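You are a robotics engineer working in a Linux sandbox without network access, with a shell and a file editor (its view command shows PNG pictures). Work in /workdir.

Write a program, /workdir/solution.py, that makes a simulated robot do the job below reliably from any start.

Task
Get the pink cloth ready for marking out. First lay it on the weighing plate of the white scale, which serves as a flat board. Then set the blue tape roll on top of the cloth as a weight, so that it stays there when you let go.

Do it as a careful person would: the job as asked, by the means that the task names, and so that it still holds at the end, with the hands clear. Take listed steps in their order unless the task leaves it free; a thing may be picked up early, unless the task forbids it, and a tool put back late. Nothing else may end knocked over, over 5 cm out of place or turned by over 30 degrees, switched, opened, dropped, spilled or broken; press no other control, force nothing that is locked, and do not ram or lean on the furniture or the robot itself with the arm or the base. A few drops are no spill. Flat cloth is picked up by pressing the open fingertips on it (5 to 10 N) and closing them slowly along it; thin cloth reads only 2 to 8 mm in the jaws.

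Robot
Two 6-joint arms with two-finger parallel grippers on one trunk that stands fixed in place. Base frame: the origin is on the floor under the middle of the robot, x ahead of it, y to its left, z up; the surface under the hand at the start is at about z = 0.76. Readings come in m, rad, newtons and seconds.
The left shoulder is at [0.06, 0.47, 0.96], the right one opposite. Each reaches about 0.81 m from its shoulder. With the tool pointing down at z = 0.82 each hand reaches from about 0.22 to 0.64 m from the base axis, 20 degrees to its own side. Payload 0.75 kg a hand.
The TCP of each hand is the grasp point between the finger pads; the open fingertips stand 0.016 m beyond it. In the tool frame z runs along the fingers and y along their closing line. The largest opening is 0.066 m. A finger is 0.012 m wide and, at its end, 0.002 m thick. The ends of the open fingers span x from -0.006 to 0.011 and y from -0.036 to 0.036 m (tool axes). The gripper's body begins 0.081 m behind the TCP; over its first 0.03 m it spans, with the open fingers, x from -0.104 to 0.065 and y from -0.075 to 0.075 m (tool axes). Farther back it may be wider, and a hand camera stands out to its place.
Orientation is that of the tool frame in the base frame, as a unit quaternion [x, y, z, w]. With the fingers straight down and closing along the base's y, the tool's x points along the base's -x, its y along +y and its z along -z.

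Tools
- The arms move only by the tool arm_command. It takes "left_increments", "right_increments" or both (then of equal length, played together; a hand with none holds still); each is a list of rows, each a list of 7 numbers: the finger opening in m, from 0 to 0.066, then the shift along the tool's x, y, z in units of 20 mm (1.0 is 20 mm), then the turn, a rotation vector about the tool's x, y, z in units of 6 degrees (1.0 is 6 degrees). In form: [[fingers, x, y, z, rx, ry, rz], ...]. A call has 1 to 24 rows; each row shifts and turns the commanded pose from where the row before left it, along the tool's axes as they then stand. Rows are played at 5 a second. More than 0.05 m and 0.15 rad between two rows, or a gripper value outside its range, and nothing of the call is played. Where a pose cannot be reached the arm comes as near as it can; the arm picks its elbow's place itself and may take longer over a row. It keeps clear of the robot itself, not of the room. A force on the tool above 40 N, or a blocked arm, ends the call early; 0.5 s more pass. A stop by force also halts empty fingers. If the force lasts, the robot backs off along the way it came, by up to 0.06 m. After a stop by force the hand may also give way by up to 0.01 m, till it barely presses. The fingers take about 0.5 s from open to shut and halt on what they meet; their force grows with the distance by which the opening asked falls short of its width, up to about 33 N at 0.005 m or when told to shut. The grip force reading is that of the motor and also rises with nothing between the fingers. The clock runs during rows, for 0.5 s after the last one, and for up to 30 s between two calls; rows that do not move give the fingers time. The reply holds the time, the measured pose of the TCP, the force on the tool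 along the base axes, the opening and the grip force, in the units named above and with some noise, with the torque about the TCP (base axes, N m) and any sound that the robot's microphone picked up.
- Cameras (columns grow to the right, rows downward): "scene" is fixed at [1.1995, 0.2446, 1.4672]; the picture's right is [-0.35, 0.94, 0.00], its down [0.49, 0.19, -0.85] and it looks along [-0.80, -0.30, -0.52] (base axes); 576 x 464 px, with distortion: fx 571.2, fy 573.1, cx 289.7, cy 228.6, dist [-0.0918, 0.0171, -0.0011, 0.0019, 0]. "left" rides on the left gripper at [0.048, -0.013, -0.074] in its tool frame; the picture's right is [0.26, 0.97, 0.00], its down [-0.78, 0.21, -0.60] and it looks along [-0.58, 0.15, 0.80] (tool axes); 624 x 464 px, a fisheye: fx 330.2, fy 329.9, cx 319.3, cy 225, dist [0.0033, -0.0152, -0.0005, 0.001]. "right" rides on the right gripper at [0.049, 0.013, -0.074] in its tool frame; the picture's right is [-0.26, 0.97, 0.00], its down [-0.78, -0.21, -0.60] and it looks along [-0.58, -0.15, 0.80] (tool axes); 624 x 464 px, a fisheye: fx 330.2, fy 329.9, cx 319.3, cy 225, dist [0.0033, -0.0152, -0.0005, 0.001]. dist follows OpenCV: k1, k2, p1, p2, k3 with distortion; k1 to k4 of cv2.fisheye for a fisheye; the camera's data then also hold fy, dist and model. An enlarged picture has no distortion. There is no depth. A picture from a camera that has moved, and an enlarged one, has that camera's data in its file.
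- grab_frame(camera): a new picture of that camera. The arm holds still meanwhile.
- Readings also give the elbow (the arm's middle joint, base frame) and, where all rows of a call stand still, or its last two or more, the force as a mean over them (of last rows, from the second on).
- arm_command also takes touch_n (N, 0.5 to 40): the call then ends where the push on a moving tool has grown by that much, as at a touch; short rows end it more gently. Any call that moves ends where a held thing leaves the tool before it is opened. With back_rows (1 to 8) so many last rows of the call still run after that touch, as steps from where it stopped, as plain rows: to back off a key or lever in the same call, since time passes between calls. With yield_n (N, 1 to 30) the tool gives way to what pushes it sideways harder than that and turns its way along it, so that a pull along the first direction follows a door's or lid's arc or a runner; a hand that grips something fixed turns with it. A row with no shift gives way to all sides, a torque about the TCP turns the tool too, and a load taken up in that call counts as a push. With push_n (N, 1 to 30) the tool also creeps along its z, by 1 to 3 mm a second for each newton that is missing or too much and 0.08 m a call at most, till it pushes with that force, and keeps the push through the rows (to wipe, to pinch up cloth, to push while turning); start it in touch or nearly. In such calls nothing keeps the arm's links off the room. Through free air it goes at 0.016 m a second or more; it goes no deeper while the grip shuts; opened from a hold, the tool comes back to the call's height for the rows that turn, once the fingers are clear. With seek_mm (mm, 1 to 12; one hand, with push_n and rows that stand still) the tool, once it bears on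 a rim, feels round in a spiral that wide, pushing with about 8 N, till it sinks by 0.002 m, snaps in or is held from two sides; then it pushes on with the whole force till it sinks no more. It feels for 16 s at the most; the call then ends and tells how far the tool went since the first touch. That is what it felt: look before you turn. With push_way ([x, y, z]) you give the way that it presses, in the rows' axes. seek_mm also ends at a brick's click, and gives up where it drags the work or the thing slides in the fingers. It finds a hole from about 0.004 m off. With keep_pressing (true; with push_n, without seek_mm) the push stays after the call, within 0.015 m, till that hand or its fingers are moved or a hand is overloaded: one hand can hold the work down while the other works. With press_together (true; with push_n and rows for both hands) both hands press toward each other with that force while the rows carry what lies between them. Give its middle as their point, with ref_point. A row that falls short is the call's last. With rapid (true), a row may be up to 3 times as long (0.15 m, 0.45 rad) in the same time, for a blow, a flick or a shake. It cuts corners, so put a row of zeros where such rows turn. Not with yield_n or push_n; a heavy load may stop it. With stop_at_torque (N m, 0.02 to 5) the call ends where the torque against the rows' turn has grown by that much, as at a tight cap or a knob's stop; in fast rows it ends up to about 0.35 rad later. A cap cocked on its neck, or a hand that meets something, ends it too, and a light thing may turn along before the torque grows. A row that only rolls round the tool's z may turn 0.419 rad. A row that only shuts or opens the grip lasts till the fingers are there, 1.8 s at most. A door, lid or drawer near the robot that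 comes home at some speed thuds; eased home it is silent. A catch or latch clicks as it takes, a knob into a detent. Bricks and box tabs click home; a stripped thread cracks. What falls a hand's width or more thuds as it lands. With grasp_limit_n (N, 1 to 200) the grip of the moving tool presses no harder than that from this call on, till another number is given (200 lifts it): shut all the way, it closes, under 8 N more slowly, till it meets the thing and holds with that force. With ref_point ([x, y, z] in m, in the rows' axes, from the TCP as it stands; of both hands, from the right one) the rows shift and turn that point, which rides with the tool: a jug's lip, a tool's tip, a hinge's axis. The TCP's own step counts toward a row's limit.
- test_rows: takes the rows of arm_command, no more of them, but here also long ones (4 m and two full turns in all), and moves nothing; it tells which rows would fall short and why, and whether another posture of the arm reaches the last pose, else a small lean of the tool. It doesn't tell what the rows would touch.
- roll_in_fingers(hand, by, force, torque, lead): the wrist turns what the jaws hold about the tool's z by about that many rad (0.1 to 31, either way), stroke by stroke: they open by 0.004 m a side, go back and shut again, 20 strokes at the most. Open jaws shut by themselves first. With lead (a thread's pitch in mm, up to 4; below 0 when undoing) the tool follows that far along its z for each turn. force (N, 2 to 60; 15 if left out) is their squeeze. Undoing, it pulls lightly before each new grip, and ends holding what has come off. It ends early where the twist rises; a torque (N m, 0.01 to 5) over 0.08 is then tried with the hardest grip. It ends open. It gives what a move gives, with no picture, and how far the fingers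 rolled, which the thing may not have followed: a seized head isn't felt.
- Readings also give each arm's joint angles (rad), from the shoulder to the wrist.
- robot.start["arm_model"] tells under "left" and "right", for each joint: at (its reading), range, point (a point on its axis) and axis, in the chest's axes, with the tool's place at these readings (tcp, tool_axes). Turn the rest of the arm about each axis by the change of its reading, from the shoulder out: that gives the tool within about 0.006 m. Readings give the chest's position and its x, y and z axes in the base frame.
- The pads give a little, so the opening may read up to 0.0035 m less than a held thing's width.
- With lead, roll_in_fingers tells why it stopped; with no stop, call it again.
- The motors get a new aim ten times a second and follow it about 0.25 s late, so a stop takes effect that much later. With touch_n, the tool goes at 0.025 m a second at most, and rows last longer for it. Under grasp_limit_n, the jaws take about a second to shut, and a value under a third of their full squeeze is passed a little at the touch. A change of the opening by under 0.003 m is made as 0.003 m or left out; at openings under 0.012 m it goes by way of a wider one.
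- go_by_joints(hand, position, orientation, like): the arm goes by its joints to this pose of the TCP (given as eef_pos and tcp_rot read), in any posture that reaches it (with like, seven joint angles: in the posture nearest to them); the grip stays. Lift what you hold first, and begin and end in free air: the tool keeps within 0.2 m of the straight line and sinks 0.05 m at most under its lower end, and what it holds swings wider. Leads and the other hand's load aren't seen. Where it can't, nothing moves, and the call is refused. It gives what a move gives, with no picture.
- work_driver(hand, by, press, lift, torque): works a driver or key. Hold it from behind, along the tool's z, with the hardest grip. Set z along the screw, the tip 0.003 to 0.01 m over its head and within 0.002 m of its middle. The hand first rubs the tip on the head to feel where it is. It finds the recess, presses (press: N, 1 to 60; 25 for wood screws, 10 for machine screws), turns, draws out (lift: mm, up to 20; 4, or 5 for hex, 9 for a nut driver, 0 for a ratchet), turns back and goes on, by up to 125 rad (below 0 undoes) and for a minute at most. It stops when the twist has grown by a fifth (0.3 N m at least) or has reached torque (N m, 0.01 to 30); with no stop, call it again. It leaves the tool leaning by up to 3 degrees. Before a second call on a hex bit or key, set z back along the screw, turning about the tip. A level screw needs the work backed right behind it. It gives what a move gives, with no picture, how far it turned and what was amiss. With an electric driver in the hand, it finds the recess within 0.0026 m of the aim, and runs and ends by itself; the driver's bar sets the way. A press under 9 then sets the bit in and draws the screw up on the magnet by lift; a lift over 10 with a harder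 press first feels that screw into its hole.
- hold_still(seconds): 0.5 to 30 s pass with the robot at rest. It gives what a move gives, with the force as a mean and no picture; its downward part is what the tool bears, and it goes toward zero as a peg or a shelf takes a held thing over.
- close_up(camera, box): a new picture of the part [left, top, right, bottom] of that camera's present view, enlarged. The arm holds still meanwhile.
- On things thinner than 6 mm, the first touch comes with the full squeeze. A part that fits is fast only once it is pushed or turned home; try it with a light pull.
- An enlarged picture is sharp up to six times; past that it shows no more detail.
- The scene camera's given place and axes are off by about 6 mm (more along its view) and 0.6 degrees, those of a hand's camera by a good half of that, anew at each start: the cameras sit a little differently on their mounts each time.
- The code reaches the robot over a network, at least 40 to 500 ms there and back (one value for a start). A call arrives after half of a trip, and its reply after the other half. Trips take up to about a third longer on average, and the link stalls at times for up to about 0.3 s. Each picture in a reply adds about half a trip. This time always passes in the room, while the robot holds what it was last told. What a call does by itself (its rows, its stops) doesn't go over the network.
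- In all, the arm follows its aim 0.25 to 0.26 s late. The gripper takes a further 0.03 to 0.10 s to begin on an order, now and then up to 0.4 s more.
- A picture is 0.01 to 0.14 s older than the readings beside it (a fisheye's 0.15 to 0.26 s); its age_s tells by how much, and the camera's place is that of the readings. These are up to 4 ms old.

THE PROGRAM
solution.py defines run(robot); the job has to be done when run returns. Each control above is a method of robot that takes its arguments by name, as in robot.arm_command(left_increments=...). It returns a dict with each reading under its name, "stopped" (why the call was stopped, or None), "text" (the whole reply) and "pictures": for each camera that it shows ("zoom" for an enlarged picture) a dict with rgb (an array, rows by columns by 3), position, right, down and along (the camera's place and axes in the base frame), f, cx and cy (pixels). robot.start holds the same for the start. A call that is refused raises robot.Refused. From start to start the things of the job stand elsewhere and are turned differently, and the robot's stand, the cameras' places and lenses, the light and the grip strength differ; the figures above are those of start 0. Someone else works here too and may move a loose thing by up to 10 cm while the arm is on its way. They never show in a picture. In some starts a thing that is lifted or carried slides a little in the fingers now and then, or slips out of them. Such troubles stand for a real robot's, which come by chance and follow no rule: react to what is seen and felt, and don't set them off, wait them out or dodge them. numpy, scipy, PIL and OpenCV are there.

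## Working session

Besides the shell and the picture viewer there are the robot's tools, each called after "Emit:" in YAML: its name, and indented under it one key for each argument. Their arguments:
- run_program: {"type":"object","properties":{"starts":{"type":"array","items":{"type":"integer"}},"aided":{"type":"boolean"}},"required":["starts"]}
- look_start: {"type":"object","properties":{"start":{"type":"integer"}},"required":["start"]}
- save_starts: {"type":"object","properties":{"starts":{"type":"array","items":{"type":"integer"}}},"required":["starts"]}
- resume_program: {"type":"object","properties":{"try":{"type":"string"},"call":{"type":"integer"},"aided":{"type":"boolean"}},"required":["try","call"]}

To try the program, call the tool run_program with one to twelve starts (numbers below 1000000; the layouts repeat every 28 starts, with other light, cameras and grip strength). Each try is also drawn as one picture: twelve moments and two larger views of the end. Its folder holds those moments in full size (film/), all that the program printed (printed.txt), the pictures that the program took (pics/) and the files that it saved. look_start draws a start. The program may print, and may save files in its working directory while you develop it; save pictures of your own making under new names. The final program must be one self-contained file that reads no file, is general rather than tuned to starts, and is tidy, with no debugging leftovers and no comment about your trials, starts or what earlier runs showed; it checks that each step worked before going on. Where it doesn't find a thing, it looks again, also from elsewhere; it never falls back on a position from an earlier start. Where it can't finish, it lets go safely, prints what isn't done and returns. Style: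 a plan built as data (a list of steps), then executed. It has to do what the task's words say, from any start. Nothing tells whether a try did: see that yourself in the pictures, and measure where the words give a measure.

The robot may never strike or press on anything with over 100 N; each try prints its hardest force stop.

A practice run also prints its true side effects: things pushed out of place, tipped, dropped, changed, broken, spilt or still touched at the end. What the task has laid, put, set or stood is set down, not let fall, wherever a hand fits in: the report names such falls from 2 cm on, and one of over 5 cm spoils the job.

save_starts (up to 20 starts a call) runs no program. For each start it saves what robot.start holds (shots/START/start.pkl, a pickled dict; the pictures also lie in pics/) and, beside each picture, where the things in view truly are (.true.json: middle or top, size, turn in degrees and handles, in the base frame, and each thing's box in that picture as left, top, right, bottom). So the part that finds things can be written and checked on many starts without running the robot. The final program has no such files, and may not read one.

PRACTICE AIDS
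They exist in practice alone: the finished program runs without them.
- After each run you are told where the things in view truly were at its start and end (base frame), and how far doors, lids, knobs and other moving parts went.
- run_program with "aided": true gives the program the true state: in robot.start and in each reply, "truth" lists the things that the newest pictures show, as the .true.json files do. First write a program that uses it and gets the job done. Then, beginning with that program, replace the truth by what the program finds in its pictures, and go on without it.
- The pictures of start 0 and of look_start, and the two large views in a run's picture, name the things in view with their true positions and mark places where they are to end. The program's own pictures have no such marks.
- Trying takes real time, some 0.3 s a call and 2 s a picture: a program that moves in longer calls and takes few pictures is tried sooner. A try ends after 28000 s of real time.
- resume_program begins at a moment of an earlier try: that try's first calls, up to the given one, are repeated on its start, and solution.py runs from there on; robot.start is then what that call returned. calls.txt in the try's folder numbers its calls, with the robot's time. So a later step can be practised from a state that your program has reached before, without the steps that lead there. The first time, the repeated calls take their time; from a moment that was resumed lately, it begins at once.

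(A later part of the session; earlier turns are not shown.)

Emit:
run_program:
  starts: [300,301,302,303,304,305,306,307,308,309,310,311]

```text
start 300: the program ran to its end; ended at 137 s after 100 calls; force stops 0; side effects: none; picture: runs/036_start300/film.png
truly, at the start (base frame, m): pink cloth middle [0.431, -0.051, 0.778], its own corners [[0.426, -0.045, 0.761], [0.451, -0.069, 0.761], [0.444, -0.045, 0.761], [0.415, -0.038, 0.761]], 31% lying open; kitchen scale pan top [0.344, 0.14, 0.778], turned -90.0 degrees; masking tape middle [0.256, -0.125, 0.772], turned 11.0 degrees; kitchen scale middle [0.326, 0.14, 0.769], turned -90.0 degrees; kitchen scale tare button middle [0.24, 0.085, 0.779], slid to -0.0 (shut 0.0, open 0.002); fan shell middle [0.351, -0.364, 0.797], turned 31.0 degrees; fan shell middle [0.442, -0.348, 0.809], turned -67.0 degrees; fan shell middle [0.479, -0.353, 0.824], turned -71.0 degrees; foam tray middle [0.375, -0.375, 0.785], turned -88.0 degrees
truly, at the end (base frame, m): pink cloth middle [0.344, 0.143, 0.784], its own corners [[0.348, 0.15, 0.78], [0.397, 0.055, 0.781], [0.327, 0.107, 0.779], [0.314, 0.179, 0.779]], 33% lying open; kitchen scale pan top [0.344, 0.14, 0.778], turned -90.0 degrees; masking tape middle [0.345, 0.14, 0.795], turned 53.0 degrees; fan shell middle [0.351, -0.364, 0.797], turned 31.0 degrees; foam tray middle [0.375, -0.375, 0.785], turned -88.0 degrees; fan shell middle [0.442, -0.348, 0.809], turned -67.0 degrees; fan shell middle [0.479, -0.353, 0.824], turned -71.0 degrees; small button middle [0.275, -0.534, 0.787], turned 100.0 degrees; small button middle [0.254, -0.528, 0.785], turned -121.0 degrees; small button middle [0.295, -0.532, 0.782], turned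 15.0 degrees; small button middle [0.277, -0.532, 0.783], turned 53.0 degrees; small button middle [0.262, -0.532, 0.784], turned -106.0 degrees; small button middle [0.292, -0.543, 0.789], turned -38.0 degrees; small button middle [0.286, -0.535, 0.781], turned -62.0 degrees; small button middle [0.267, -0.533, 0.782], turned 1.0 degrees; small button middle [0.303, -0.538, 0.782], turned 32.0 degrees
truly, parts that move: kitchen scale tare button slides from 0 (shut) to 2 (open) mm: -0 at the start, -0 to -0 on the way, -0 at the end; socket lead turns from 0 (shut) to 105 (open) degrees: -80 at the start, -80 to -80 on the way, -80 at the end; socket lead turns from 0 (shut) to 105 (open) degrees: -80 at the start, -80 to -80 on the way, -80 at the end; socket lead turns from 0 (shut) to 105 (open) degrees: -80 at the start, -80 to -80 on the way, -80 at the end
Working so that the cloth lies on the weighing plate.
Working so that the tape roll rests on the cloth.
Done: the cloth lies on the plate with the tape roll on it.

start 301: the program ran to its end; ended at 167 s after 105 calls; force stops 0; side effects: none; picture: runs/036_start301/film.png
truly, at the start (base frame, m): pink cloth middle [0.481, -0.001, 0.778], its own corners [[0.476, 0.005, 0.761], [0.501, -0.019, 0.761], [0.494, 0.005, 0.761], [0.465, 0.012, 0.761]], 31% lying open; kitchen scale pan top [0.418, 0.206, 0.778], turned -90.0 degrees; masking tape middle [0.338, -0.046, 0.772], turned 63.0 degrees; kitchen scale tare button middle [0.314, 0.151, 0.779], slid to -0.0 (shut 0.0, open 0.002); kitchen scale middle [0.4, 0.206, 0.769], turned -90.0 degrees; fan shell middle [0.4, -0.314, 0.797], turned 31.0 degrees; fan shell middle [0.492, -0.298, 0.809], turned -67.0 degrees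; foam tray middle [0.425, -0.325, 0.785], turned -88.0 degrees; fan shell middle [0.529, -0.303, 0.824], turned -71.0 degrees
truly, at the end (base frame, m): pink cloth middle [0.424, 0.212, 0.783], its own corners [[0.416, 0.218, 0.779], [0.465, 0.157, 0.779], [0.419, 0.205, 0.779], [0.384, 0.227, 0.779]], 40% lying open; kitchen scale pan top [0.418, 0.206, 0.778], turned -90.0 degrees; masking tape middle [0.432, 0.217, 0.795], turned 74.0 degrees; fan shell middle [0.4, -0.314, 0.797], turned 31.0 degrees; small button middle [0.303, -0.478, 0.785], turned -121.0 degrees; small button middle [0.325, -0.484, 0.787], turned 100.0 degrees; small button middle [0.312, -0.482, 0.784], turned -106.0 degrees; small button middle [0.327, -0.482, 0.783], turned 53.0 degrees; small button middle [0.317, -0.483, 0.782], turned 1.0 degrees; small button middle [0.342, -0.493, 0.789], turned -38.0 degrees; small button middle [0.345, -0.483, 0.782], turned 15.0 degrees; small button middle [0.298, -0.49, 0.784], turned -44.0 degrees; small button middle [0.302, -0.486, 0.78], turned -13.0 degrees; small button middle [0.335, -0.485, 0.781], turned -62.0 degrees; foam tray middle [0.425, -0.325, 0.785], turned -88.0 degrees; small button middle [0.353, -0.488, 0.782], turned 32.0 degrees
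truly, parts that move: kitchen scale tare button slides from 0 (shut) to 2 (open) mm: -0 at the start, -0 to -0 on the way, -0 at the end; socket lead turns from 0 (shut) to 105 (open) degrees: -80 at the start, -80 to -80 on the way, -80 at the end; socket lead turns from 0 (shut) to 105 (open) degrees: -80 at the start, -80 to -80 on the way, -80 at the end
Working so that the cloth lies on the weighing plate.
Working so that the tape roll rests on the cloth.
Done: the cloth lies on the plate with the tape roll on it.

start 302: the program ran to its end; ended at 141 s after 97 calls; force stops 0; side effects: none; picture: runs/036_start302/film.png
truly, at the start (base frame, m): pink cloth middle [0.431, -0.051, 0.778], its own corners [[0.426, -0.045, 0.761], [0.451, -0.069, 0.761], [0.444, -0.045, 0.761], [0.415, -0.038, 0.761]], 31% lying open; kitchen scale pan top [0.332, 0.14, 0.778], turned -90.0 degrees; masking tape middle [0.262, -0.051, 0.772], turned 89.0 degrees; kitchen scale middle [0.314, 0.14, 0.769], turned -90.0 degrees; kitchen scale tare button middle [0.228, 0.085, 0.779], slid to -0.0 (shut 0.0, open 0.002); fan shell middle [0.351, -0.364, 0.797], turned 31.0 degrees; fan shell middle [0.442, -0.348, 0.809], turned -67.0 degrees; fan shell middle [0.479, -0.353, 0.824], turned -71.0 degrees; foam tray middle [0.375, -0.375, 0.785], turned -88.0 degrees
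truly, at the end (base frame, m): pink cloth middle [0.326, 0.138, 0.782], its own corners [[0.33, 0.147, 0.781], [0.372, 0.036, 0.765], [0.317, 0.143, 0.779], [0.318, 0.157, 0.779]], 50% lying open; kitchen scale pan top [0.332, 0.14, 0.778], turned -90.0 degrees; masking tape middle [0.324, 0.135, 0.794], turned 117.0 degrees; fan shell middle [0.351, -0.364, 0.797], turned 31.0 degrees; foam tray middle [0.375, -0.375, 0.785], turned -88.0 degrees; fan shell middle [0.442, -0.348, 0.809], turned -67.0 degrees; fan shell middle [0.479, -0.353, 0.824], turned -71.0 degrees; small button middle [0.275, -0.534, 0.787], turned 100.0 degrees; small button middle [0.254, -0.528, 0.785], turned -121.0 degrees; small button middle [0.295, -0.532, 0.782], turned 15.0 degrees; small button middle [0.277, -0.532, 0.783], turned 53.0 degrees; small button middle [0.262, -0.532, 0.784], turned -106.0 degrees; small button middle [0.292, -0.543, 0.789], turned -38.0 degrees; small button middle [0.286, -0.535, 0.781], turned -62.0 degrees; small button middle [0.267, -0.533, 0.782], turned 1.0 degrees; small button middle [0.303, -0.538, 0.782], turned 32.0 degrees
truly, parts that move: kitchen scale tare button slides from 0 (shut) to 2 (open) mm: -0 at the start, -0 to -0 on the way, -0 at the end; socket lead turns from 0 (shut) to 105 (open) degrees: -80 at the start, -80 to -80 on the way, -80 at the end; socket lead turns from 0 (shut) to 105 (open) degrees: -80 at the start, -80 to -80 on the way, -80 at the end; socket lead turns from 0 (shut) to 105 (open) degrees: -80 at the start, -80 to -80 on the way, -80 at the end
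Working so that the cloth lies on the weighing plate.
Working so that the tape roll rests on the cloth.
Done: the cloth lies on the plate with the tape roll on it.

start 303: the program ran to its end; ended at 138 s after 105 calls; force stops 0; side effects: none; picture: runs/036_start303/film.png
truly, at the start (base frame, m): pink cloth middle [0.431, -0.101, 0.778], its own corners [[0.426, -0.095, 0.761], [0.451, -0.119, 0.761], [0.444, -0.095, 0.761], [0.415, -0.088, 0.761]], 31% lying open; kitchen scale pan top [0.368, 0.105, 0.778], turned -90.0 degrees; masking tape middle [0.285, -0.055, 0.772], turned 92.0 degrees; kitchen scale tare button middle [0.264, 0.05, 0.779], slid to -0.0 (shut 0.0, open 0.002); kitchen scale middle [0.35, 0.105, 0.769], turned -90.0 degrees; fan shell middle [0.351, -0.414, 0.797], turned 31.0 degrees; fan shell middle [0.442, -0.398, 0.809], turned -67.0 degrees; fan shell middle [0.479, -0.403, 0.824], turned -71.0 degrees; foam tray middle [0.375, -0.425, 0.785], turned -88.0 degrees
truly, at the end (base frame, m): pink cloth middle [0.365, 0.1, 0.782], its own corners [[0.369, 0.095, 0.779], [0.375, 0.1, 0.779], [0.368, 0.119, 0.779], [0.361, 0.098, 0.779]], 42% lying open; kitchen scale pan top [0.368, 0.105, 0.778], turned -90.0 degrees; masking tape middle [0.361, 0.105, 0.794], turned 113.0 degrees; fan shell middle [0.351, -0.414, 0.797], turned 31.0 degrees; foam tray middle [0.375, -0.425, 0.785], turned -88.0 degrees; fan shell middle [0.442, -0.398, 0.809], turned -67.0 degrees; fan shell middle [0.479, -0.403, 0.824], turned -71.0 degrees; socket lead middle [0.338, 0.506, 0.783], turned to -80.0 degrees (shut 0.0, open 105.0); wired fan shell middle [0.34, 0.51, 0.777], turned 4.0 degrees; charging socket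 middle [0.363, 0.512, 0.77], turned 4.0 degrees; passed tote middle [0.335, 0.54, 0.79], turned -92.0 degrees; small button middle [0.275, -0.584, 0.787], turned 100.0 degrees; small button middle [0.254, -0.578, 0.785], turned -121.0 degrees; small button middle [0.295, -0.582, 0.782], turned 15.0 degrees; small button middle [0.277, -0.582, 0.783], turned 53.0 degrees; socket lead middle [0.338, 0.584, 0.783], turned to -80.0 degrees (shut 0.0, open 105.0)
truly, parts that move: kitchen scale tare button slides from 0 (shut) to 2 (open) mm: -0 at the start, -0 to -0 on the way, -0 at the end; socket lead turns from 0 (shut) to 105 (open) degrees: -80 at the start, -80 to -80 on the way, -80 at the end; socket lead turns from 0 (shut) to 105 (open) degrees: -80 at the start, -80 to -80 on the way, -80 at the end; socket lead turns from 0 (shut) to 105 (open) degrees: -80 at the start, -80 to -80 on the way, -80 at the end
Working so that the cloth lies on the weighing plate.
Working so that the tape roll rests on the cloth.
Done: the cloth lies on the plate with the tape roll on it.

start 304: the program ran to its end; ended at 183 s after 135 calls; force stops 0; side effects: none; picture: runs/036_start304/film.png
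truly, at the start (base frame, m): pink cloth middle [0.431, -0.151, 0.778], its own corners [[0.426, -0.145, 0.761], [0.451, -0.169, 0.761], [0.444, -0.145, 0.761], [0.415, -0.138, 0.761]], 31% lying open; kitchen scale pan top [0.347, 0.04, 0.778], turned -90.0 degrees; masking tape middle [0.296, -0.213, 0.772], turned 154.0 degrees; kitchen scale middle [0.329, 0.04, 0.769], turned -90.0 degrees; kitchen scale tare button middle [0.243, -0.015, 0.779], slid to -0.0 (shut 0.0, open 0.002); fan shell middle [0.479, -0.453, 0.824], turned -71.0 degrees; fan shell middle [0.442, -0.448, 0.809], turned -67.0 degrees; fan shell middle [0.35, -0.464, 0.797], turned 31.0 degrees; foam tray middle [0.375, -0.475, 0.785], turned -88.0 degrees; small button middle [0.295, -0.633, 0.782], turned 15.0 degrees; small button middle [0.275, -0.634, 0.787], turned 100.0 degrees; small button middle [0.277, -0.632, 0.783], turned 53.0 degrees; small button middle [0.303, -0.638, 0.782], turned 32.0 degrees; small button middle [0.285, -0.635, 0.781], turned -62.0 degrees; small button middle [0.292, -0.643, 0.789], turned -38.0 degrees; small button middle [0.253, -0.628, 0.785], turned -121.0 degrees
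truly, at the end (base frame, m): pink cloth middle [0.351, 0.037, 0.782], its own corners [[0.355, 0.035, 0.781], [0.363, 0.031, 0.779], [0.381, 0.055, 0.779], [0.341, 0.037, 0.779]], 39% lying open; kitchen scale pan top [0.347, 0.04, 0.778], turned -90.0 degrees; masking tape middle [0.343, 0.047, 0.794], turned 120.0 degrees; fan shell middle [0.35, -0.464, 0.797], turned 31.0 degrees; socket lead middle [0.338, 0.456, 0.783], turned to -80.0 degrees (shut 0.0, open 105.0); wired fan shell middle [0.34, 0.46, 0.777], turned 4.0 degrees; fan shell middle [0.442, -0.448, 0.809], turned -67.0 degrees; foam tray middle [0.375, -0.475, 0.785], turned -88.0 degrees; charging socket middle [0.364, 0.462, 0.77], turned 4.0 degrees; passed tote middle [0.335, 0.49, 0.79], turned -92.0 degrees; fan shell middle [0.479, -0.453, 0.824], turned -71.0 degrees; small button middle [0.275, -0.634, 0.787], turned 100.0 degrees; small button middle [0.253, -0.628, 0.785], turned -121.0 degrees; small button middle [0.295, -0.633, 0.782], turned 15.0 degrees; small button middle [0.277, -0.632, 0.783], turned 53.0 degrees; small button middle [0.262, -0.632, 0.784], turned -106.0 degrees
truly, parts that move: kitchen scale tare button slides from 0 (shut) to 2 (open) mm: -0 at the start, -0 to -0 on the way, -0 at the end; socket lead turns from 0 (shut) to 105 (open) degrees: -80 at the start, -80 to -80 on the way, -80 at the end; socket lead turns from 0 (shut) to 105 (open) degrees: -80 at the start, -80 to -80 on the way, -80 at the end; socket lead turns from 0 (shut) to 105 (open) degrees: -80 at the start, -80 to -80 on the way, -80 at the end
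Working so that the cloth lies on the weighing plate.
Working so that the tape roll rests on the cloth.
Setback: the fingers have the roll by the wrong side
Working so that the tape roll rests on the cloth.
Done: the cloth lies on the plate with the tape roll on it.

start 305: the program ran to its end; ended at 147 s after 94 calls; force stops 0; side effects: none; picture: runs/036_start305/film.png
truly, at the start (base frame, m): pink cloth middle [0.481, -0.151, 0.778], its own corners [[0.476, -0.145, 0.761], [0.501, -0.169, 0.761], [0.494, -0.145, 0.761], [0.465, -0.138, 0.761]], 31% lying open; kitchen scale pan top [0.418, 0.024, 0.778], turned -90.0 degrees; masking tape middle [0.326, -0.153, 0.772], turned 79.0 degrees; kitchen scale tare button middle [0.314, -0.031, 0.779], slid to -0.0 (shut 0.0, open 0.002); kitchen scale middle [0.4, 0.024, 0.769], turned -90.0 degrees; fan shell middle [0.401, -0.464, 0.797], turned 31.0 degrees; fan shell middle [0.492, -0.448, 0.809], turned -67.0 degrees; fan shell middle [0.529, -0.453, 0.824], turned -71.0 degrees; foam tray middle [0.425, -0.475, 0.785], turned -88.0 degrees; small button middle [0.345, -0.632, 0.782], turned 15.0 degrees; small button middle [0.325, -0.634, 0.787], turned 100.0 degrees
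truly, at the end (base frame, m): pink cloth middle [0.42, 0.014, 0.782], its own corners [[0.418, 0.014, 0.782], [0.422, 0.013, 0.779], [0.418, 0.031, 0.779], [0.421, 0.02, 0.779]], 42% lying open; kitchen scale pan top [0.418, 0.024, 0.778], turned -90.0 degrees; masking tape middle [0.422, 0.008, 0.795], turned 47.0 degrees; fan shell middle [0.401, -0.464, 0.797], turned 31.0 degrees; wired fan shell middle [0.39, 0.46, 0.777], turned 4.0 degrees; passed tote middle [0.385, 0.49, 0.79], turned -92.0 degrees; foam tray middle [0.425, -0.475, 0.785], turned -88.0 degrees; fan shell middle [0.492, -0.448, 0.809], turned -67.0 degrees; fan shell middle [0.529, -0.453, 0.824], turned -71.0 degrees; small button middle [0.304, -0.628, 0.785], turned -121.0 degrees; small button middle [0.325, -0.634, 0.787], turned 100.0 degrees; small button middle [0.312, -0.632, 0.784], turned -106.0 degrees; small button middle [0.327, -0.632, 0.783], turned 53.0 degrees; small button middle [0.317, -0.633, 0.782], turned 1.0 degrees; small button middle [0.345, -0.632, 0.782], turned 15.0 degrees; small button middle [0.336, -0.635, 0.781], turned -62.0 degrees
truly, parts that move: kitchen scale tare button slides from 0 (shut) to 2 (open) mm: -0 at the start, -0 to -0 on the way, -0 at the end; socket lead turns from 0 (shut) to 105 (open) degrees: -80 at the start, -80 to -80 on the way, -80 at the end
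Working so that the cloth lies on the weighing plate.
Working so that the tape roll rests on the cloth.
Done: the cloth lies on the plate with the tape roll on it.

start 306: the program ran to its end; ended at 185 s after 132 calls; force stops 0; side effects: none; picture: runs/036_start306/film.png
truly, at the start (base frame, m): pink cloth middle [0.481, -0.001, 0.778], its own corners [[0.476, 0.005, 0.761], [0.501, -0.019, 0.761], [0.494, 0.005, 0.761], [0.465, 0.012, 0.761]], 31% lying open; kitchen scale pan top [0.385, 0.19, 0.778], turned -90.0 degrees; masking tape middle [0.323, -0.009, 0.772], turned -26.0 degrees; fan shell middle [0.4, -0.314, 0.797], turned 31.0 degrees; kitchen scale middle [0.367, 0.19, 0.769], turned -90.0 degrees; kitchen scale tare button middle [0.281, 0.135, 0.779], slid to -0.0 (shut 0.0, open 0.002); fan shell middle [0.492, -0.298, 0.809], turned -67.0 degrees; foam tray middle [0.425, -0.325, 0.785], turned -88.0 degrees; fan shell middle [0.529, -0.303, 0.824], turned -71.0 degrees; small button middle [0.303, -0.478, 0.785], turned -121.0 degrees; small button middle [0.325, -0.484, 0.787], turned 100.0 degrees; small button middle [0.312, -0.482, 0.784], turned -106.0 degrees; small button middle [0.345, -0.483, 0.782], turned 15.0 degrees; small button middle [0.317, -0.483, 0.782], turned 1.0 degrees; small button middle [0.335, -0.485, 0.781], turned -62.0 degrees; small button middle [0.342, -0.493, 0.789], turned -38.0 degrees
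truly, at the end (base frame, m): pink cloth middle [0.389, 0.195, 0.783], its own corners [[0.383, 0.195, 0.782], [0.485, 0.133, 0.782], [0.393, 0.195, 0.779], [0.349, 0.213, 0.779]], 48% lying open; kitchen scale pan top [0.385, 0.193, 0.778], turned -90.0 degrees; masking tape middle [0.382, 0.203, 0.795], turned -26.0 degrees; fan shell middle [0.4, -0.314, 0.797], turned 31.0 degrees; small button middle [0.303, -0.478, 0.785], turned -121.0 degrees; small button middle [0.325, -0.484, 0.787], turned 100.0 degrees; small button middle [0.312, -0.482, 0.784], turned -106.0 degrees; small button middle [0.317, -0.483, 0.782], turned 1.0 degrees; small button middle [0.298, -0.49, 0.784], turned -44.0 degrees; small button middle [0.342, -0.493, 0.789], turned -38.0 degrees; foam tray middle [0.425, -0.325, 0.785], turned -88.0 degrees; small button middle [0.345, -0.483, 0.782], turned 15.0 degrees; small button middle [0.302, -0.486, 0.78], turned -13.0 degrees; small button middle [0.335, -0.485, 0.781], turned -62.0 degrees; small button middle [0.317, -0.497, 0.782], turned -127.0 degrees; small button middle [0.353, -0.488, 0.782], turned 32.0 degrees
truly, parts that move: kitchen scale tare button slides from 0 (shut) to 2 (open) mm: -0 at the start, -0 to -0 on the way, -0 at the end; socket lead turns from 0 (shut) to 105 (open) degrees: -80 at the start, -80 to -80 on the way, -80 at the end; socket lead turns from 0 (shut) to 105 (open) degrees: -80 at the start, -80 to -80 on the way, -80 at the end
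Working so that the cloth lies on the weighing plate.
Working so that the tape roll rests on the cloth.
Setback: stopped in row 3 (left hand): the held thing left the tool; the commanded pose is now the measured one
Working so that the tape roll rests on the cloth.
Done: the cloth lies on the plate with the tape roll on it.

start 307: the program ran to its end; ended at 142 s after 87 calls; force stops 0; side effects: none; picture: runs/036_start307/film.png
truly, at the start (base frame, m): pink cloth middle [0.481, -0.101, 0.778], its own corners [[0.476, -0.095, 0.761], [0.501, -0.119, 0.761], [0.494, -0.095, 0.761], [0.465, -0.088, 0.761]], 31% lying open; kitchen scale pan top [0.395, 0.09, 0.778], turned -90.0 degrees; masking tape middle [0.318, -0.18, 0.772], turned -119.0 degrees; kitchen scale middle [0.377, 0.09, 0.769], turned -90.0 degrees; kitchen scale tare button middle [0.291, 0.035, 0.779], slid to -0.0 (shut 0.0, open 0.002); fan shell middle [0.4, -0.414, 0.797], turned 31.0 degrees; fan shell middle [0.492, -0.398, 0.809], turned -67.0 degrees; fan shell middle [0.529, -0.403, 0.824], turned -71.0 degrees; foam tray middle [0.425, -0.425, 0.785], turned -88.0 degrees
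truly, at the end (base frame, m): pink cloth middle [0.481, -0.101, 0.778], its own corners [[0.476, -0.095, 0.761], [0.501, -0.119, 0.761], [0.494, -0.095, 0.761], [0.465, -0.088, 0.761]], 31% lying open; kitchen scale pan top [0.395, 0.09, 0.778], turned -90.0 degrees; masking tape middle [0.318, -0.18, 0.772], turned -119.0 degrees; fan shell middle [0.4, -0.414, 0.797], turned 31.0 degrees; foam tray middle [0.425, -0.425, 0.785], turned -88.0 degrees; socket lead middle [0.388, 0.506, 0.783], turned to -80.0 degrees (shut 0.0, open 105.0); fan shell middle [0.492, -0.398, 0.809], turned -67.0 degrees; wired fan shell middle [0.39, 0.51, 0.777], turned 4.0 degrees; fan shell middle [0.529, -0.403, 0.824], turned -71.0 degrees; charging socket middle [0.414, 0.512, 0.77], turned 4.0 degrees; passed tote middle [0.385, 0.54, 0.79], turned -92.0 degrees; small button middle [0.303, -0.578, 0.785], turned -121.0 degrees; small button middle [0.325, -0.584, 0.787], turned 100.0 degrees; small button middle [0.312, -0.582, 0.784], turned -106.0 degrees; small button middle [0.327, -0.582, 0.783], turned 53.0 degrees; small button middle [0.317, -0.583, 0.782], turned 1.0 degrees
truly, parts that move: kitchen scale tare button slides from 0 (shut) to 2 (open) mm: -0 at the start, -0 to -0 on the way, -0 at the end; socket lead turns from 0 (shut) to 105 (open) degrees: -80 at the start, -80 to -80 on the way, -80 at the end; socket lead turns from 0 (shut) to 105 (open) degrees: -80 at the start, -80 to -80 on the way, -80 at the end; socket lead turns from 0 (shut) to 105 (open) degrees: -80 at the start, -80 to -80 on the way, -80 at the end
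Setback: the scale is not where it was seen
Setback: the scale is not where it was seen
Setback: the scale is not where it was seen
Setback: the scale is not where it was seen
Setback: the scale is not where it was seen
Setback: the scale is not where it was seen
Setback: the scale is not where it was seen
Setback: the scale is not where it was seen
Setback: the scale is not where it was seen
Setback: the scale is not where it was seen
Setback: the scale is not where it was seen
Setback: the scale is not where it was seen
Setback: the scale is not where it was seen
Setback: the scale is not where it was seen
Setback: the scale is not where it was seen
Setback: the scale is not where it was seen
Setback: the scale is not where it was seen
Not done: the cloth lies on the weighing plate.
Not done: the tape roll rests on the cloth.

start 308: the program ran to its end; ended at 145 s after 106 calls; force stops 0; side effects: none; picture: runs/036_start308/film.png
truly, at the start (base frame, m): pink cloth middle [0.481, -0.101, 0.778], its own corners [[0.476, -0.095, 0.761], [0.501, -0.119, 0.761], [0.494, -0.095, 0.761], [0.465, -0.088, 0.761]], 31% lying open; kitchen scale pan top [0.418, 0.112, 0.778], turned -90.0 degrees; masking tape middle [0.329, -0.172, 0.772], turned -19.0 degrees; kitchen scale tare button middle [0.314, 0.057, 0.779], slid to -0.0 (shut 0.0, open 0.002); kitchen scale middle [0.4, 0.112, 0.769], turned -90.0 degrees; fan shell middle [0.4, -0.414, 0.797], turned 31.0 degrees; fan shell middle [0.492, -0.398, 0.809], turned -67.0 degrees; fan shell middle [0.529, -0.403, 0.824], turned -71.0 degrees; foam tray middle [0.425, -0.425, 0.785], turned -88.0 degrees
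truly, at the end (base frame, m): pink cloth middle [0.416, 0.108, 0.783], its own corners [[0.411, 0.106, 0.788], [0.428, 0.11, 0.782], [0.43, 0.127, 0.783], [0.417, 0.108, 0.785]], 29% lying open; kitchen scale pan top [0.418, 0.112, 0.778], turned -90.0 degrees; masking tape middle [0.394, 0.118, 0.795], turned -12.0 degrees; fan shell middle [0.4, -0.414, 0.797], turned 31.0 degrees; foam tray middle [0.425, -0.425, 0.785], turned -88.0 degrees; socket lead middle [0.388, 0.506, 0.783], turned to -80.0 degrees (shut 0.0, open 105.0); fan shell middle [0.492, -0.398, 0.809], turned -67.0 degrees; wired fan shell middle [0.39, 0.51, 0.777], turned 4.0 degrees; fan shell middle [0.529, -0.403, 0.824], turned -71.0 degrees; charging socket middle [0.414, 0.512, 0.77], turned 4.0 degrees; passed tote middle [0.385, 0.54, 0.79], turned -92.0 degrees; small button middle [0.303, -0.578, 0.785], turned -121.0 degrees; small button middle [0.325, -0.584, 0.787], turned 100.0 degrees; small button middle [0.312, -0.582, 0.784], turned -106.0 degrees; small button middle [0.327, -0.582, 0.783], turned 53.0 degrees; small button middle [0.317, -0.583, 0.782], turned 1.0 degrees
truly, parts that move: kitchen scale tare button slides from 0 (shut) to 2 (open) mm: -0 at the start, -0 to -0 on the way, -0 at the end; socket lead turns from 0 (shut) to 105 (open) degrees: -80 at the start, -80 to -80 on the way, -80 at the end; socket lead turns from 0 (shut) to 105 (open) degrees: -80 at the start, -80 to -80 on the way, -80 at the end; socket lead turns from 0 (shut) to 105 (open) degrees: -80 at the start, -80 to -80 on the way, -80 at the end
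Working so that the cloth lies on the weighing plate.
Working so that the tape roll rests on the cloth.
Done: the cloth lies on the plate with the tape roll on it.

start 309: the program ran to its end; ended at 152 s after 101 calls; force stops 0; side effects: none; picture: runs/036_start309/film.png
truly, at the start (base frame, m): pink cloth middle [0.481, -0.101, 0.778], its own corners [[0.476, -0.095, 0.761], [0.501, -0.119, 0.761], [0.494, -0.095, 0.761], [0.465, -0.088, 0.761]], 31% lying open; kitchen scale pan top [0.378, 0.09, 0.778], turned -90.0 degrees; masking tape middle [0.313, -0.181, 0.772], turned 81.0 degrees; kitchen scale middle [0.36, 0.09, 0.769], turned -90.0 degrees; kitchen scale tare button middle [0.274, 0.035, 0.779], slid to -0.0 (shut 0.0, open 0.002); fan shell middle [0.529, -0.403, 0.824], turned -71.0 degrees; fan shell middle [0.492, -0.398, 0.809], turned -67.0 degrees; fan shell middle [0.4, -0.414, 0.797], turned 31.0 degrees; foam tray middle [0.425, -0.425, 0.785], turned -88.0 degrees; small button middle [0.345, -0.583, 0.782], turned 15.0 degrees; small button middle [0.325, -0.584, 0.787], turned 100.0 degrees; small button middle [0.303, -0.578, 0.785], turned -121.0 degrees; small button middle [0.312, -0.582, 0.784], turned -106.0 degrees; small button middle [0.335, -0.585, 0.781], turned -62.0 degrees; small button middle [0.342, -0.593, 0.789], turned -38.0 degrees; small button middle [0.353, -0.588, 0.782], turned 32.0 degrees
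truly, at the end (base frame, m): pink cloth middle [0.376, 0.084, 0.782], its own corners [[0.37, 0.086, 0.779], [0.485, 0.058, 0.783], [0.38, 0.097, 0.779], [0.371, 0.099, 0.779]], 51% lying open; kitchen scale pan top [0.378, 0.09, 0.778], turned -90.0 degrees; masking tape middle [0.387, 0.083, 0.794], turned 55.0 degrees; fan shell middle [0.4, -0.414, 0.797], turned 31.0 degrees; foam tray middle [0.425, -0.425, 0.785], turned -88.0 degrees; fan shell middle [0.492, -0.398, 0.809], turned -67.0 degrees; socket lead middle [0.388, 0.506, 0.783], turned to -80.0 degrees (shut 0.0, open 105.0); fan shell middle [0.529, -0.403, 0.824], turned -71.0 degrees; wired fan shell middle [0.39, 0.51, 0.777], turned 4.0 degrees; small button middle [0.303, -0.578, 0.785], turned -121.0 degrees; passed tote middle [0.385, 0.54, 0.79], turned -92.0 degrees; small button middle [0.325, -0.584, 0.787], turned 100.0 degrees; small button middle [0.312, -0.582, 0.784], turned -106.0 degrees; small button middle [0.327, -0.582, 0.783], turned 53.0 degrees; small button middle [0.317, -0.583, 0.782], turned 1.0 degrees; small button middle [0.345, -0.583, 0.782], turned 15.0 degrees
truly, parts that move: kitchen scale tare button slides from 0 (shut) to 2 (open) mm: -0 at the start, -0 to -0 on the way, -0 at the end; socket lead turns from 0 (shut) to 105 (open) degrees: -80 at the start, -80 to -80 on the way, -80 at the end; socket lead turns from 0 (shut) to 105 (open) degrees: -80 at the start, -80 to -80 on the way, -80 at the end; socket lead turns from 0 (shut) to 105 (open) degrees: -80 at the start, -80 to -80 on the way, -80 at the end
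Working so that the cloth lies on the weighing plate.
Working so that the tape roll rests on the cloth.
Done: the cloth lies on the plate with the tape roll on it.

start 310: the program ran to its end; ended at 131 s after 99 calls; force stops 0; side effects: none; picture: runs/036_start310/film.png
truly, at the start (base frame, m): pink cloth middle [0.481, -0.051, 0.778], its own corners [[0.476, -0.045, 0.761], [0.501, -0.069, 0.761], [0.494, -0.045, 0.761], [0.465, -0.038, 0.761]], 31% lying open; kitchen scale pan top [0.418, 0.151, 0.778], turned -90.0 degrees; masking tape middle [0.319, -0.084, 0.772], turned -46.0 degrees; kitchen scale middle [0.4, 0.151, 0.769], turned -90.0 degrees; kitchen scale tare button middle [0.314, 0.096, 0.779], slid to -0.0 (shut 0.0, open 0.002); fan shell middle [0.4, -0.364, 0.797], turned 31.0 degrees; fan shell middle [0.492, -0.348, 0.809], turned -67.0 degrees; fan shell middle [0.529, -0.353, 0.824], turned -71.0 degrees; foam tray middle [0.425, -0.375, 0.785], turned -88.0 degrees; socket lead middle [0.388, 0.556, 0.783], turned to -80.0 degrees (shut 0.0, open 105.0); wired fan shell middle [0.39, 0.56, 0.777], turned 4.0 degrees
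truly, at the end (base frame, m): pink cloth middle [0.415, 0.147, 0.782], its own corners [[0.41, 0.153, 0.779], [0.491, 0.069, 0.787], [0.407, 0.158, 0.779], [0.391, 0.164, 0.779]], 49% lying open; kitchen scale pan top [0.418, 0.151, 0.778], turned -90.0 degrees; masking tape middle [0.418, 0.151, 0.794], turned -53.0 degrees; fan shell middle [0.4, -0.364, 0.797], turned 31.0 degrees; foam tray middle [0.425, -0.375, 0.785], turned -88.0 degrees; fan shell middle [0.492, -0.348, 0.809], turned -67.0 degrees; small button middle [0.303, -0.528, 0.785], turned -121.0 degrees; small button middle [0.325, -0.534, 0.787], turned 100.0 degrees; small button middle [0.312, -0.532, 0.784], turned -106.0 degrees; small button middle [0.317, -0.533, 0.782], turned 1.0 degrees; small button middle [0.345, -0.533, 0.782], turned 15.0 degrees; small button middle [0.342, -0.543, 0.789], turned -38.0 degrees; small button middle [0.298, -0.54, 0.784], turned -45.0 degrees; small button middle [0.302, -0.536, 0.78], turned -13.0 degrees; small button middle [0.335, -0.535, 0.781], turned -62.0 degrees; fan shell middle [0.529, -0.353, 0.824], turned -71.0 degrees
truly, parts that move: kitchen scale tare button slides from 0 (shut) to 2 (open) mm: -0 at the start, -0 to -0 on the way, -0 at the end; socket lead turns from 0 (shut) to 105 (open) degrees: -80 at the start, -80 to -80 on the way, -80 at the end; socket lead turns from 0 (shut) to 105 (open) degrees: -80 at the start, -80 to -80 on the way, -80 at the end; socket lead turns from 0 (shut) to 105 (open) degrees: -80 at the start, -80 to -80 on the way, -80 at the end
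Working so that the cloth lies on the weighing plate.
Working so that the tape roll rests on the cloth.
Done: the cloth lies on the plate with the tape roll on it.

start 311: the program ran to its end; ended at 212 s after 136 calls; force stops 0; side effects: none; picture: runs/036_start311/film.png
truly, at the start (base frame, m): pink cloth middle [0.431, -0.001, 0.778], its own corners [[0.426, 0.005, 0.761], [0.451, -0.019, 0.761], [0.444, 0.005, 0.761], [0.415, 0.012, 0.761]], 31% lying open; kitchen scale pan top [0.331, 0.19, 0.778], turned -90.0 degrees; masking tape middle [0.288, -0.056, 0.772], turned -53.0 degrees; kitchen scale middle [0.313, 0.19, 0.769], turned -90.0 degrees; fan shell middle [0.351, -0.314, 0.797], turned 31.0 degrees; fan shell middle [0.442, -0.298, 0.809], turned -67.0 degrees; kitchen scale tare button middle [0.227, 0.135, 0.779], slid to -0.0 (shut 0.0, open 0.002); fan shell middle [0.479, -0.303, 0.824], turned -71.0 degrees; foam tray middle [0.375, -0.325, 0.785], turned -88.0 degrees; small button middle [0.295, -0.482, 0.782], turned 15.0 degrees; small button middle [0.275, -0.484, 0.787], turned 100.0 degrees; small button middle [0.254, -0.478, 0.785], turned -121.0 degrees; small button middle [0.277, -0.482, 0.783], turned 53.0 degrees; small button middle [0.262, -0.482, 0.784], turned -106.0 degrees; small button middle [0.286, -0.485, 0.781], turned -62.0 degrees; small button middle [0.303, -0.488, 0.782], turned 32.0 degrees
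truly, at the end (base frame, m): pink cloth middle [0.32, 0.181, 0.785], its own corners [[0.319, 0.187, 0.798], [0.372, 0.129, 0.803], [0.273, 0.168, 0.779], [0.267, 0.213, 0.779]], 27% lying open; kitchen scale pan top [0.331, 0.19, 0.778], turned -90.0 degrees; masking tape middle [0.331, 0.178, 0.794], turned -35.0 degrees; fan shell middle [0.351, -0.314, 0.797], turned 31.0 degrees; foam tray middle [0.375, -0.325, 0.785], turned -88.0 degrees; small button middle [0.275, -0.484, 0.787], turned 100.0 degrees; small button middle [0.295, -0.482, 0.782], turned 15.0 degrees; small button middle [0.292, -0.493, 0.789], turned -38.0 degrees; small button middle [0.254, -0.478, 0.785], turned -121.0 degrees; small button middle [0.277, -0.482, 0.783], turned 53.0 degrees; small button middle [0.262, -0.482, 0.784], turned -106.0 degrees; small button middle [0.286, -0.485, 0.781], turned -62.0 degrees; small button middle [0.267, -0.483, 0.782], turned 1.0 degrees; fan shell middle [0.442, -0.298, 0.809], turned -67.0 degrees; small button middle [0.303, -0.488, 0.782], turned 32.0 degrees; small button middle [0.294, -0.501, 0.785], turned 37.0 degrees
truly, parts that move: kitchen scale tare button slides from 0 (shut) to 2 (open) mm: -0 at the start, -0 to -0 on the way, -0 at the end; socket lead turns from 0 (shut) to 105 (open) degrees: -80 at the start, -80 to -80 on the way, -80 at the end; socket lead turns from 0 (shut) to 105 (open) degrees: -80 at the start, -80 to -80 on the way, -80 at the end
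Working so that the cloth lies on the weighing plate.
Setback: the cloth is not in the fingers
Working so that the cloth lies on the weighing plate.
Working so that the tape roll rests on the cloth.
Done: the cloth lies on the plate with the tape roll on it.
```

```bash
cd /workdir && ls runs | tail -30 && ls runs/036_start307 runs/036_start307/pics | head -80 && cat runs/036_start307/printed.txt | head -40
```

```text
029_start211
030_start209
031_start201
031_start202
031_start203
031_start204
031_start209
031_start211
031_start212
031_start213
031_start214
031_start215
032_start215
033_start201
034_start204
035_start200
035_start213
035_start214
036_start300
036_start301
036_start302
036_start303
036_start304
036_start305
036_start306
036_start307
036_start308
036_start309
036_start310
036_start311
runs/036_start307:
calls.txt
film
film.png
pics
printed.txt
solution.py

runs/036_start307/pics:
000_left.json
000_left.png
000_right.json
000_right.png
000_scene.json
000_scene.png
003_scene.json
003_scene.png
007_left.json
007_left.png
009_scene.json
009_scene.png
013_left.json
013_left.png
015_scene.json
015_scene.png
019_left.json
019_left.png
021_scene.json
021_scene.png
025_left.json
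025_left.png
027_scene.json
027_scene.png
031_left.json
031_left.png
033_scene.json
033_scene.png
037_left.json
037_left.png
039_scene.json
039_scene.png
043_left.json
043_left.png
045_scene.json
045_scene.png
049_left.json
049_left.png
051_scene.json
051_scene.png
054_left.json
054_left.png
057_scene.json
057_scene.png
061_left.json
061_left.png
063_scene.json
063_scene.png
066_left.json
066_left.png
069_scene.json
069_scene.png
072_left.json
072_left.png
075_scene.json
075_scene.png
078_left.json
078_left.png
081_scene.json
081_scene.png
084_left.json
084_left.png
087_scene.json
087_scene.png
090_left.json
090_left.png
093_scene.json
093_scene.png
096_left.json
096_left.png
099_scene.json
Setback: the scale is not where it was seen
Setback: the scale is not where it was seen
Setback: the scale is not where it was seen
Setback: the scale is not where it was seen
Setback: the scale is not where it was seen
Setback: the scale is not where it was seen
Setback: the scale is not where it was seen
Setback: the scale is not where it was seen
Setback: the scale is not where it was seen
Setback: the scale is not where it was seen
Setback: the scale is not where it was seen
Setback: the scale is not where it was seen
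Setback: the scale is not where it was seen
Setback: the scale is not where it was seen
Setback: the scale is not where it was seen
Setback: the scale is not where it was seen
Setback: the scale is not where it was seen
Not done: the cloth lies on the weighing plate.
Not done: the tape roll rests on the cloth.
```

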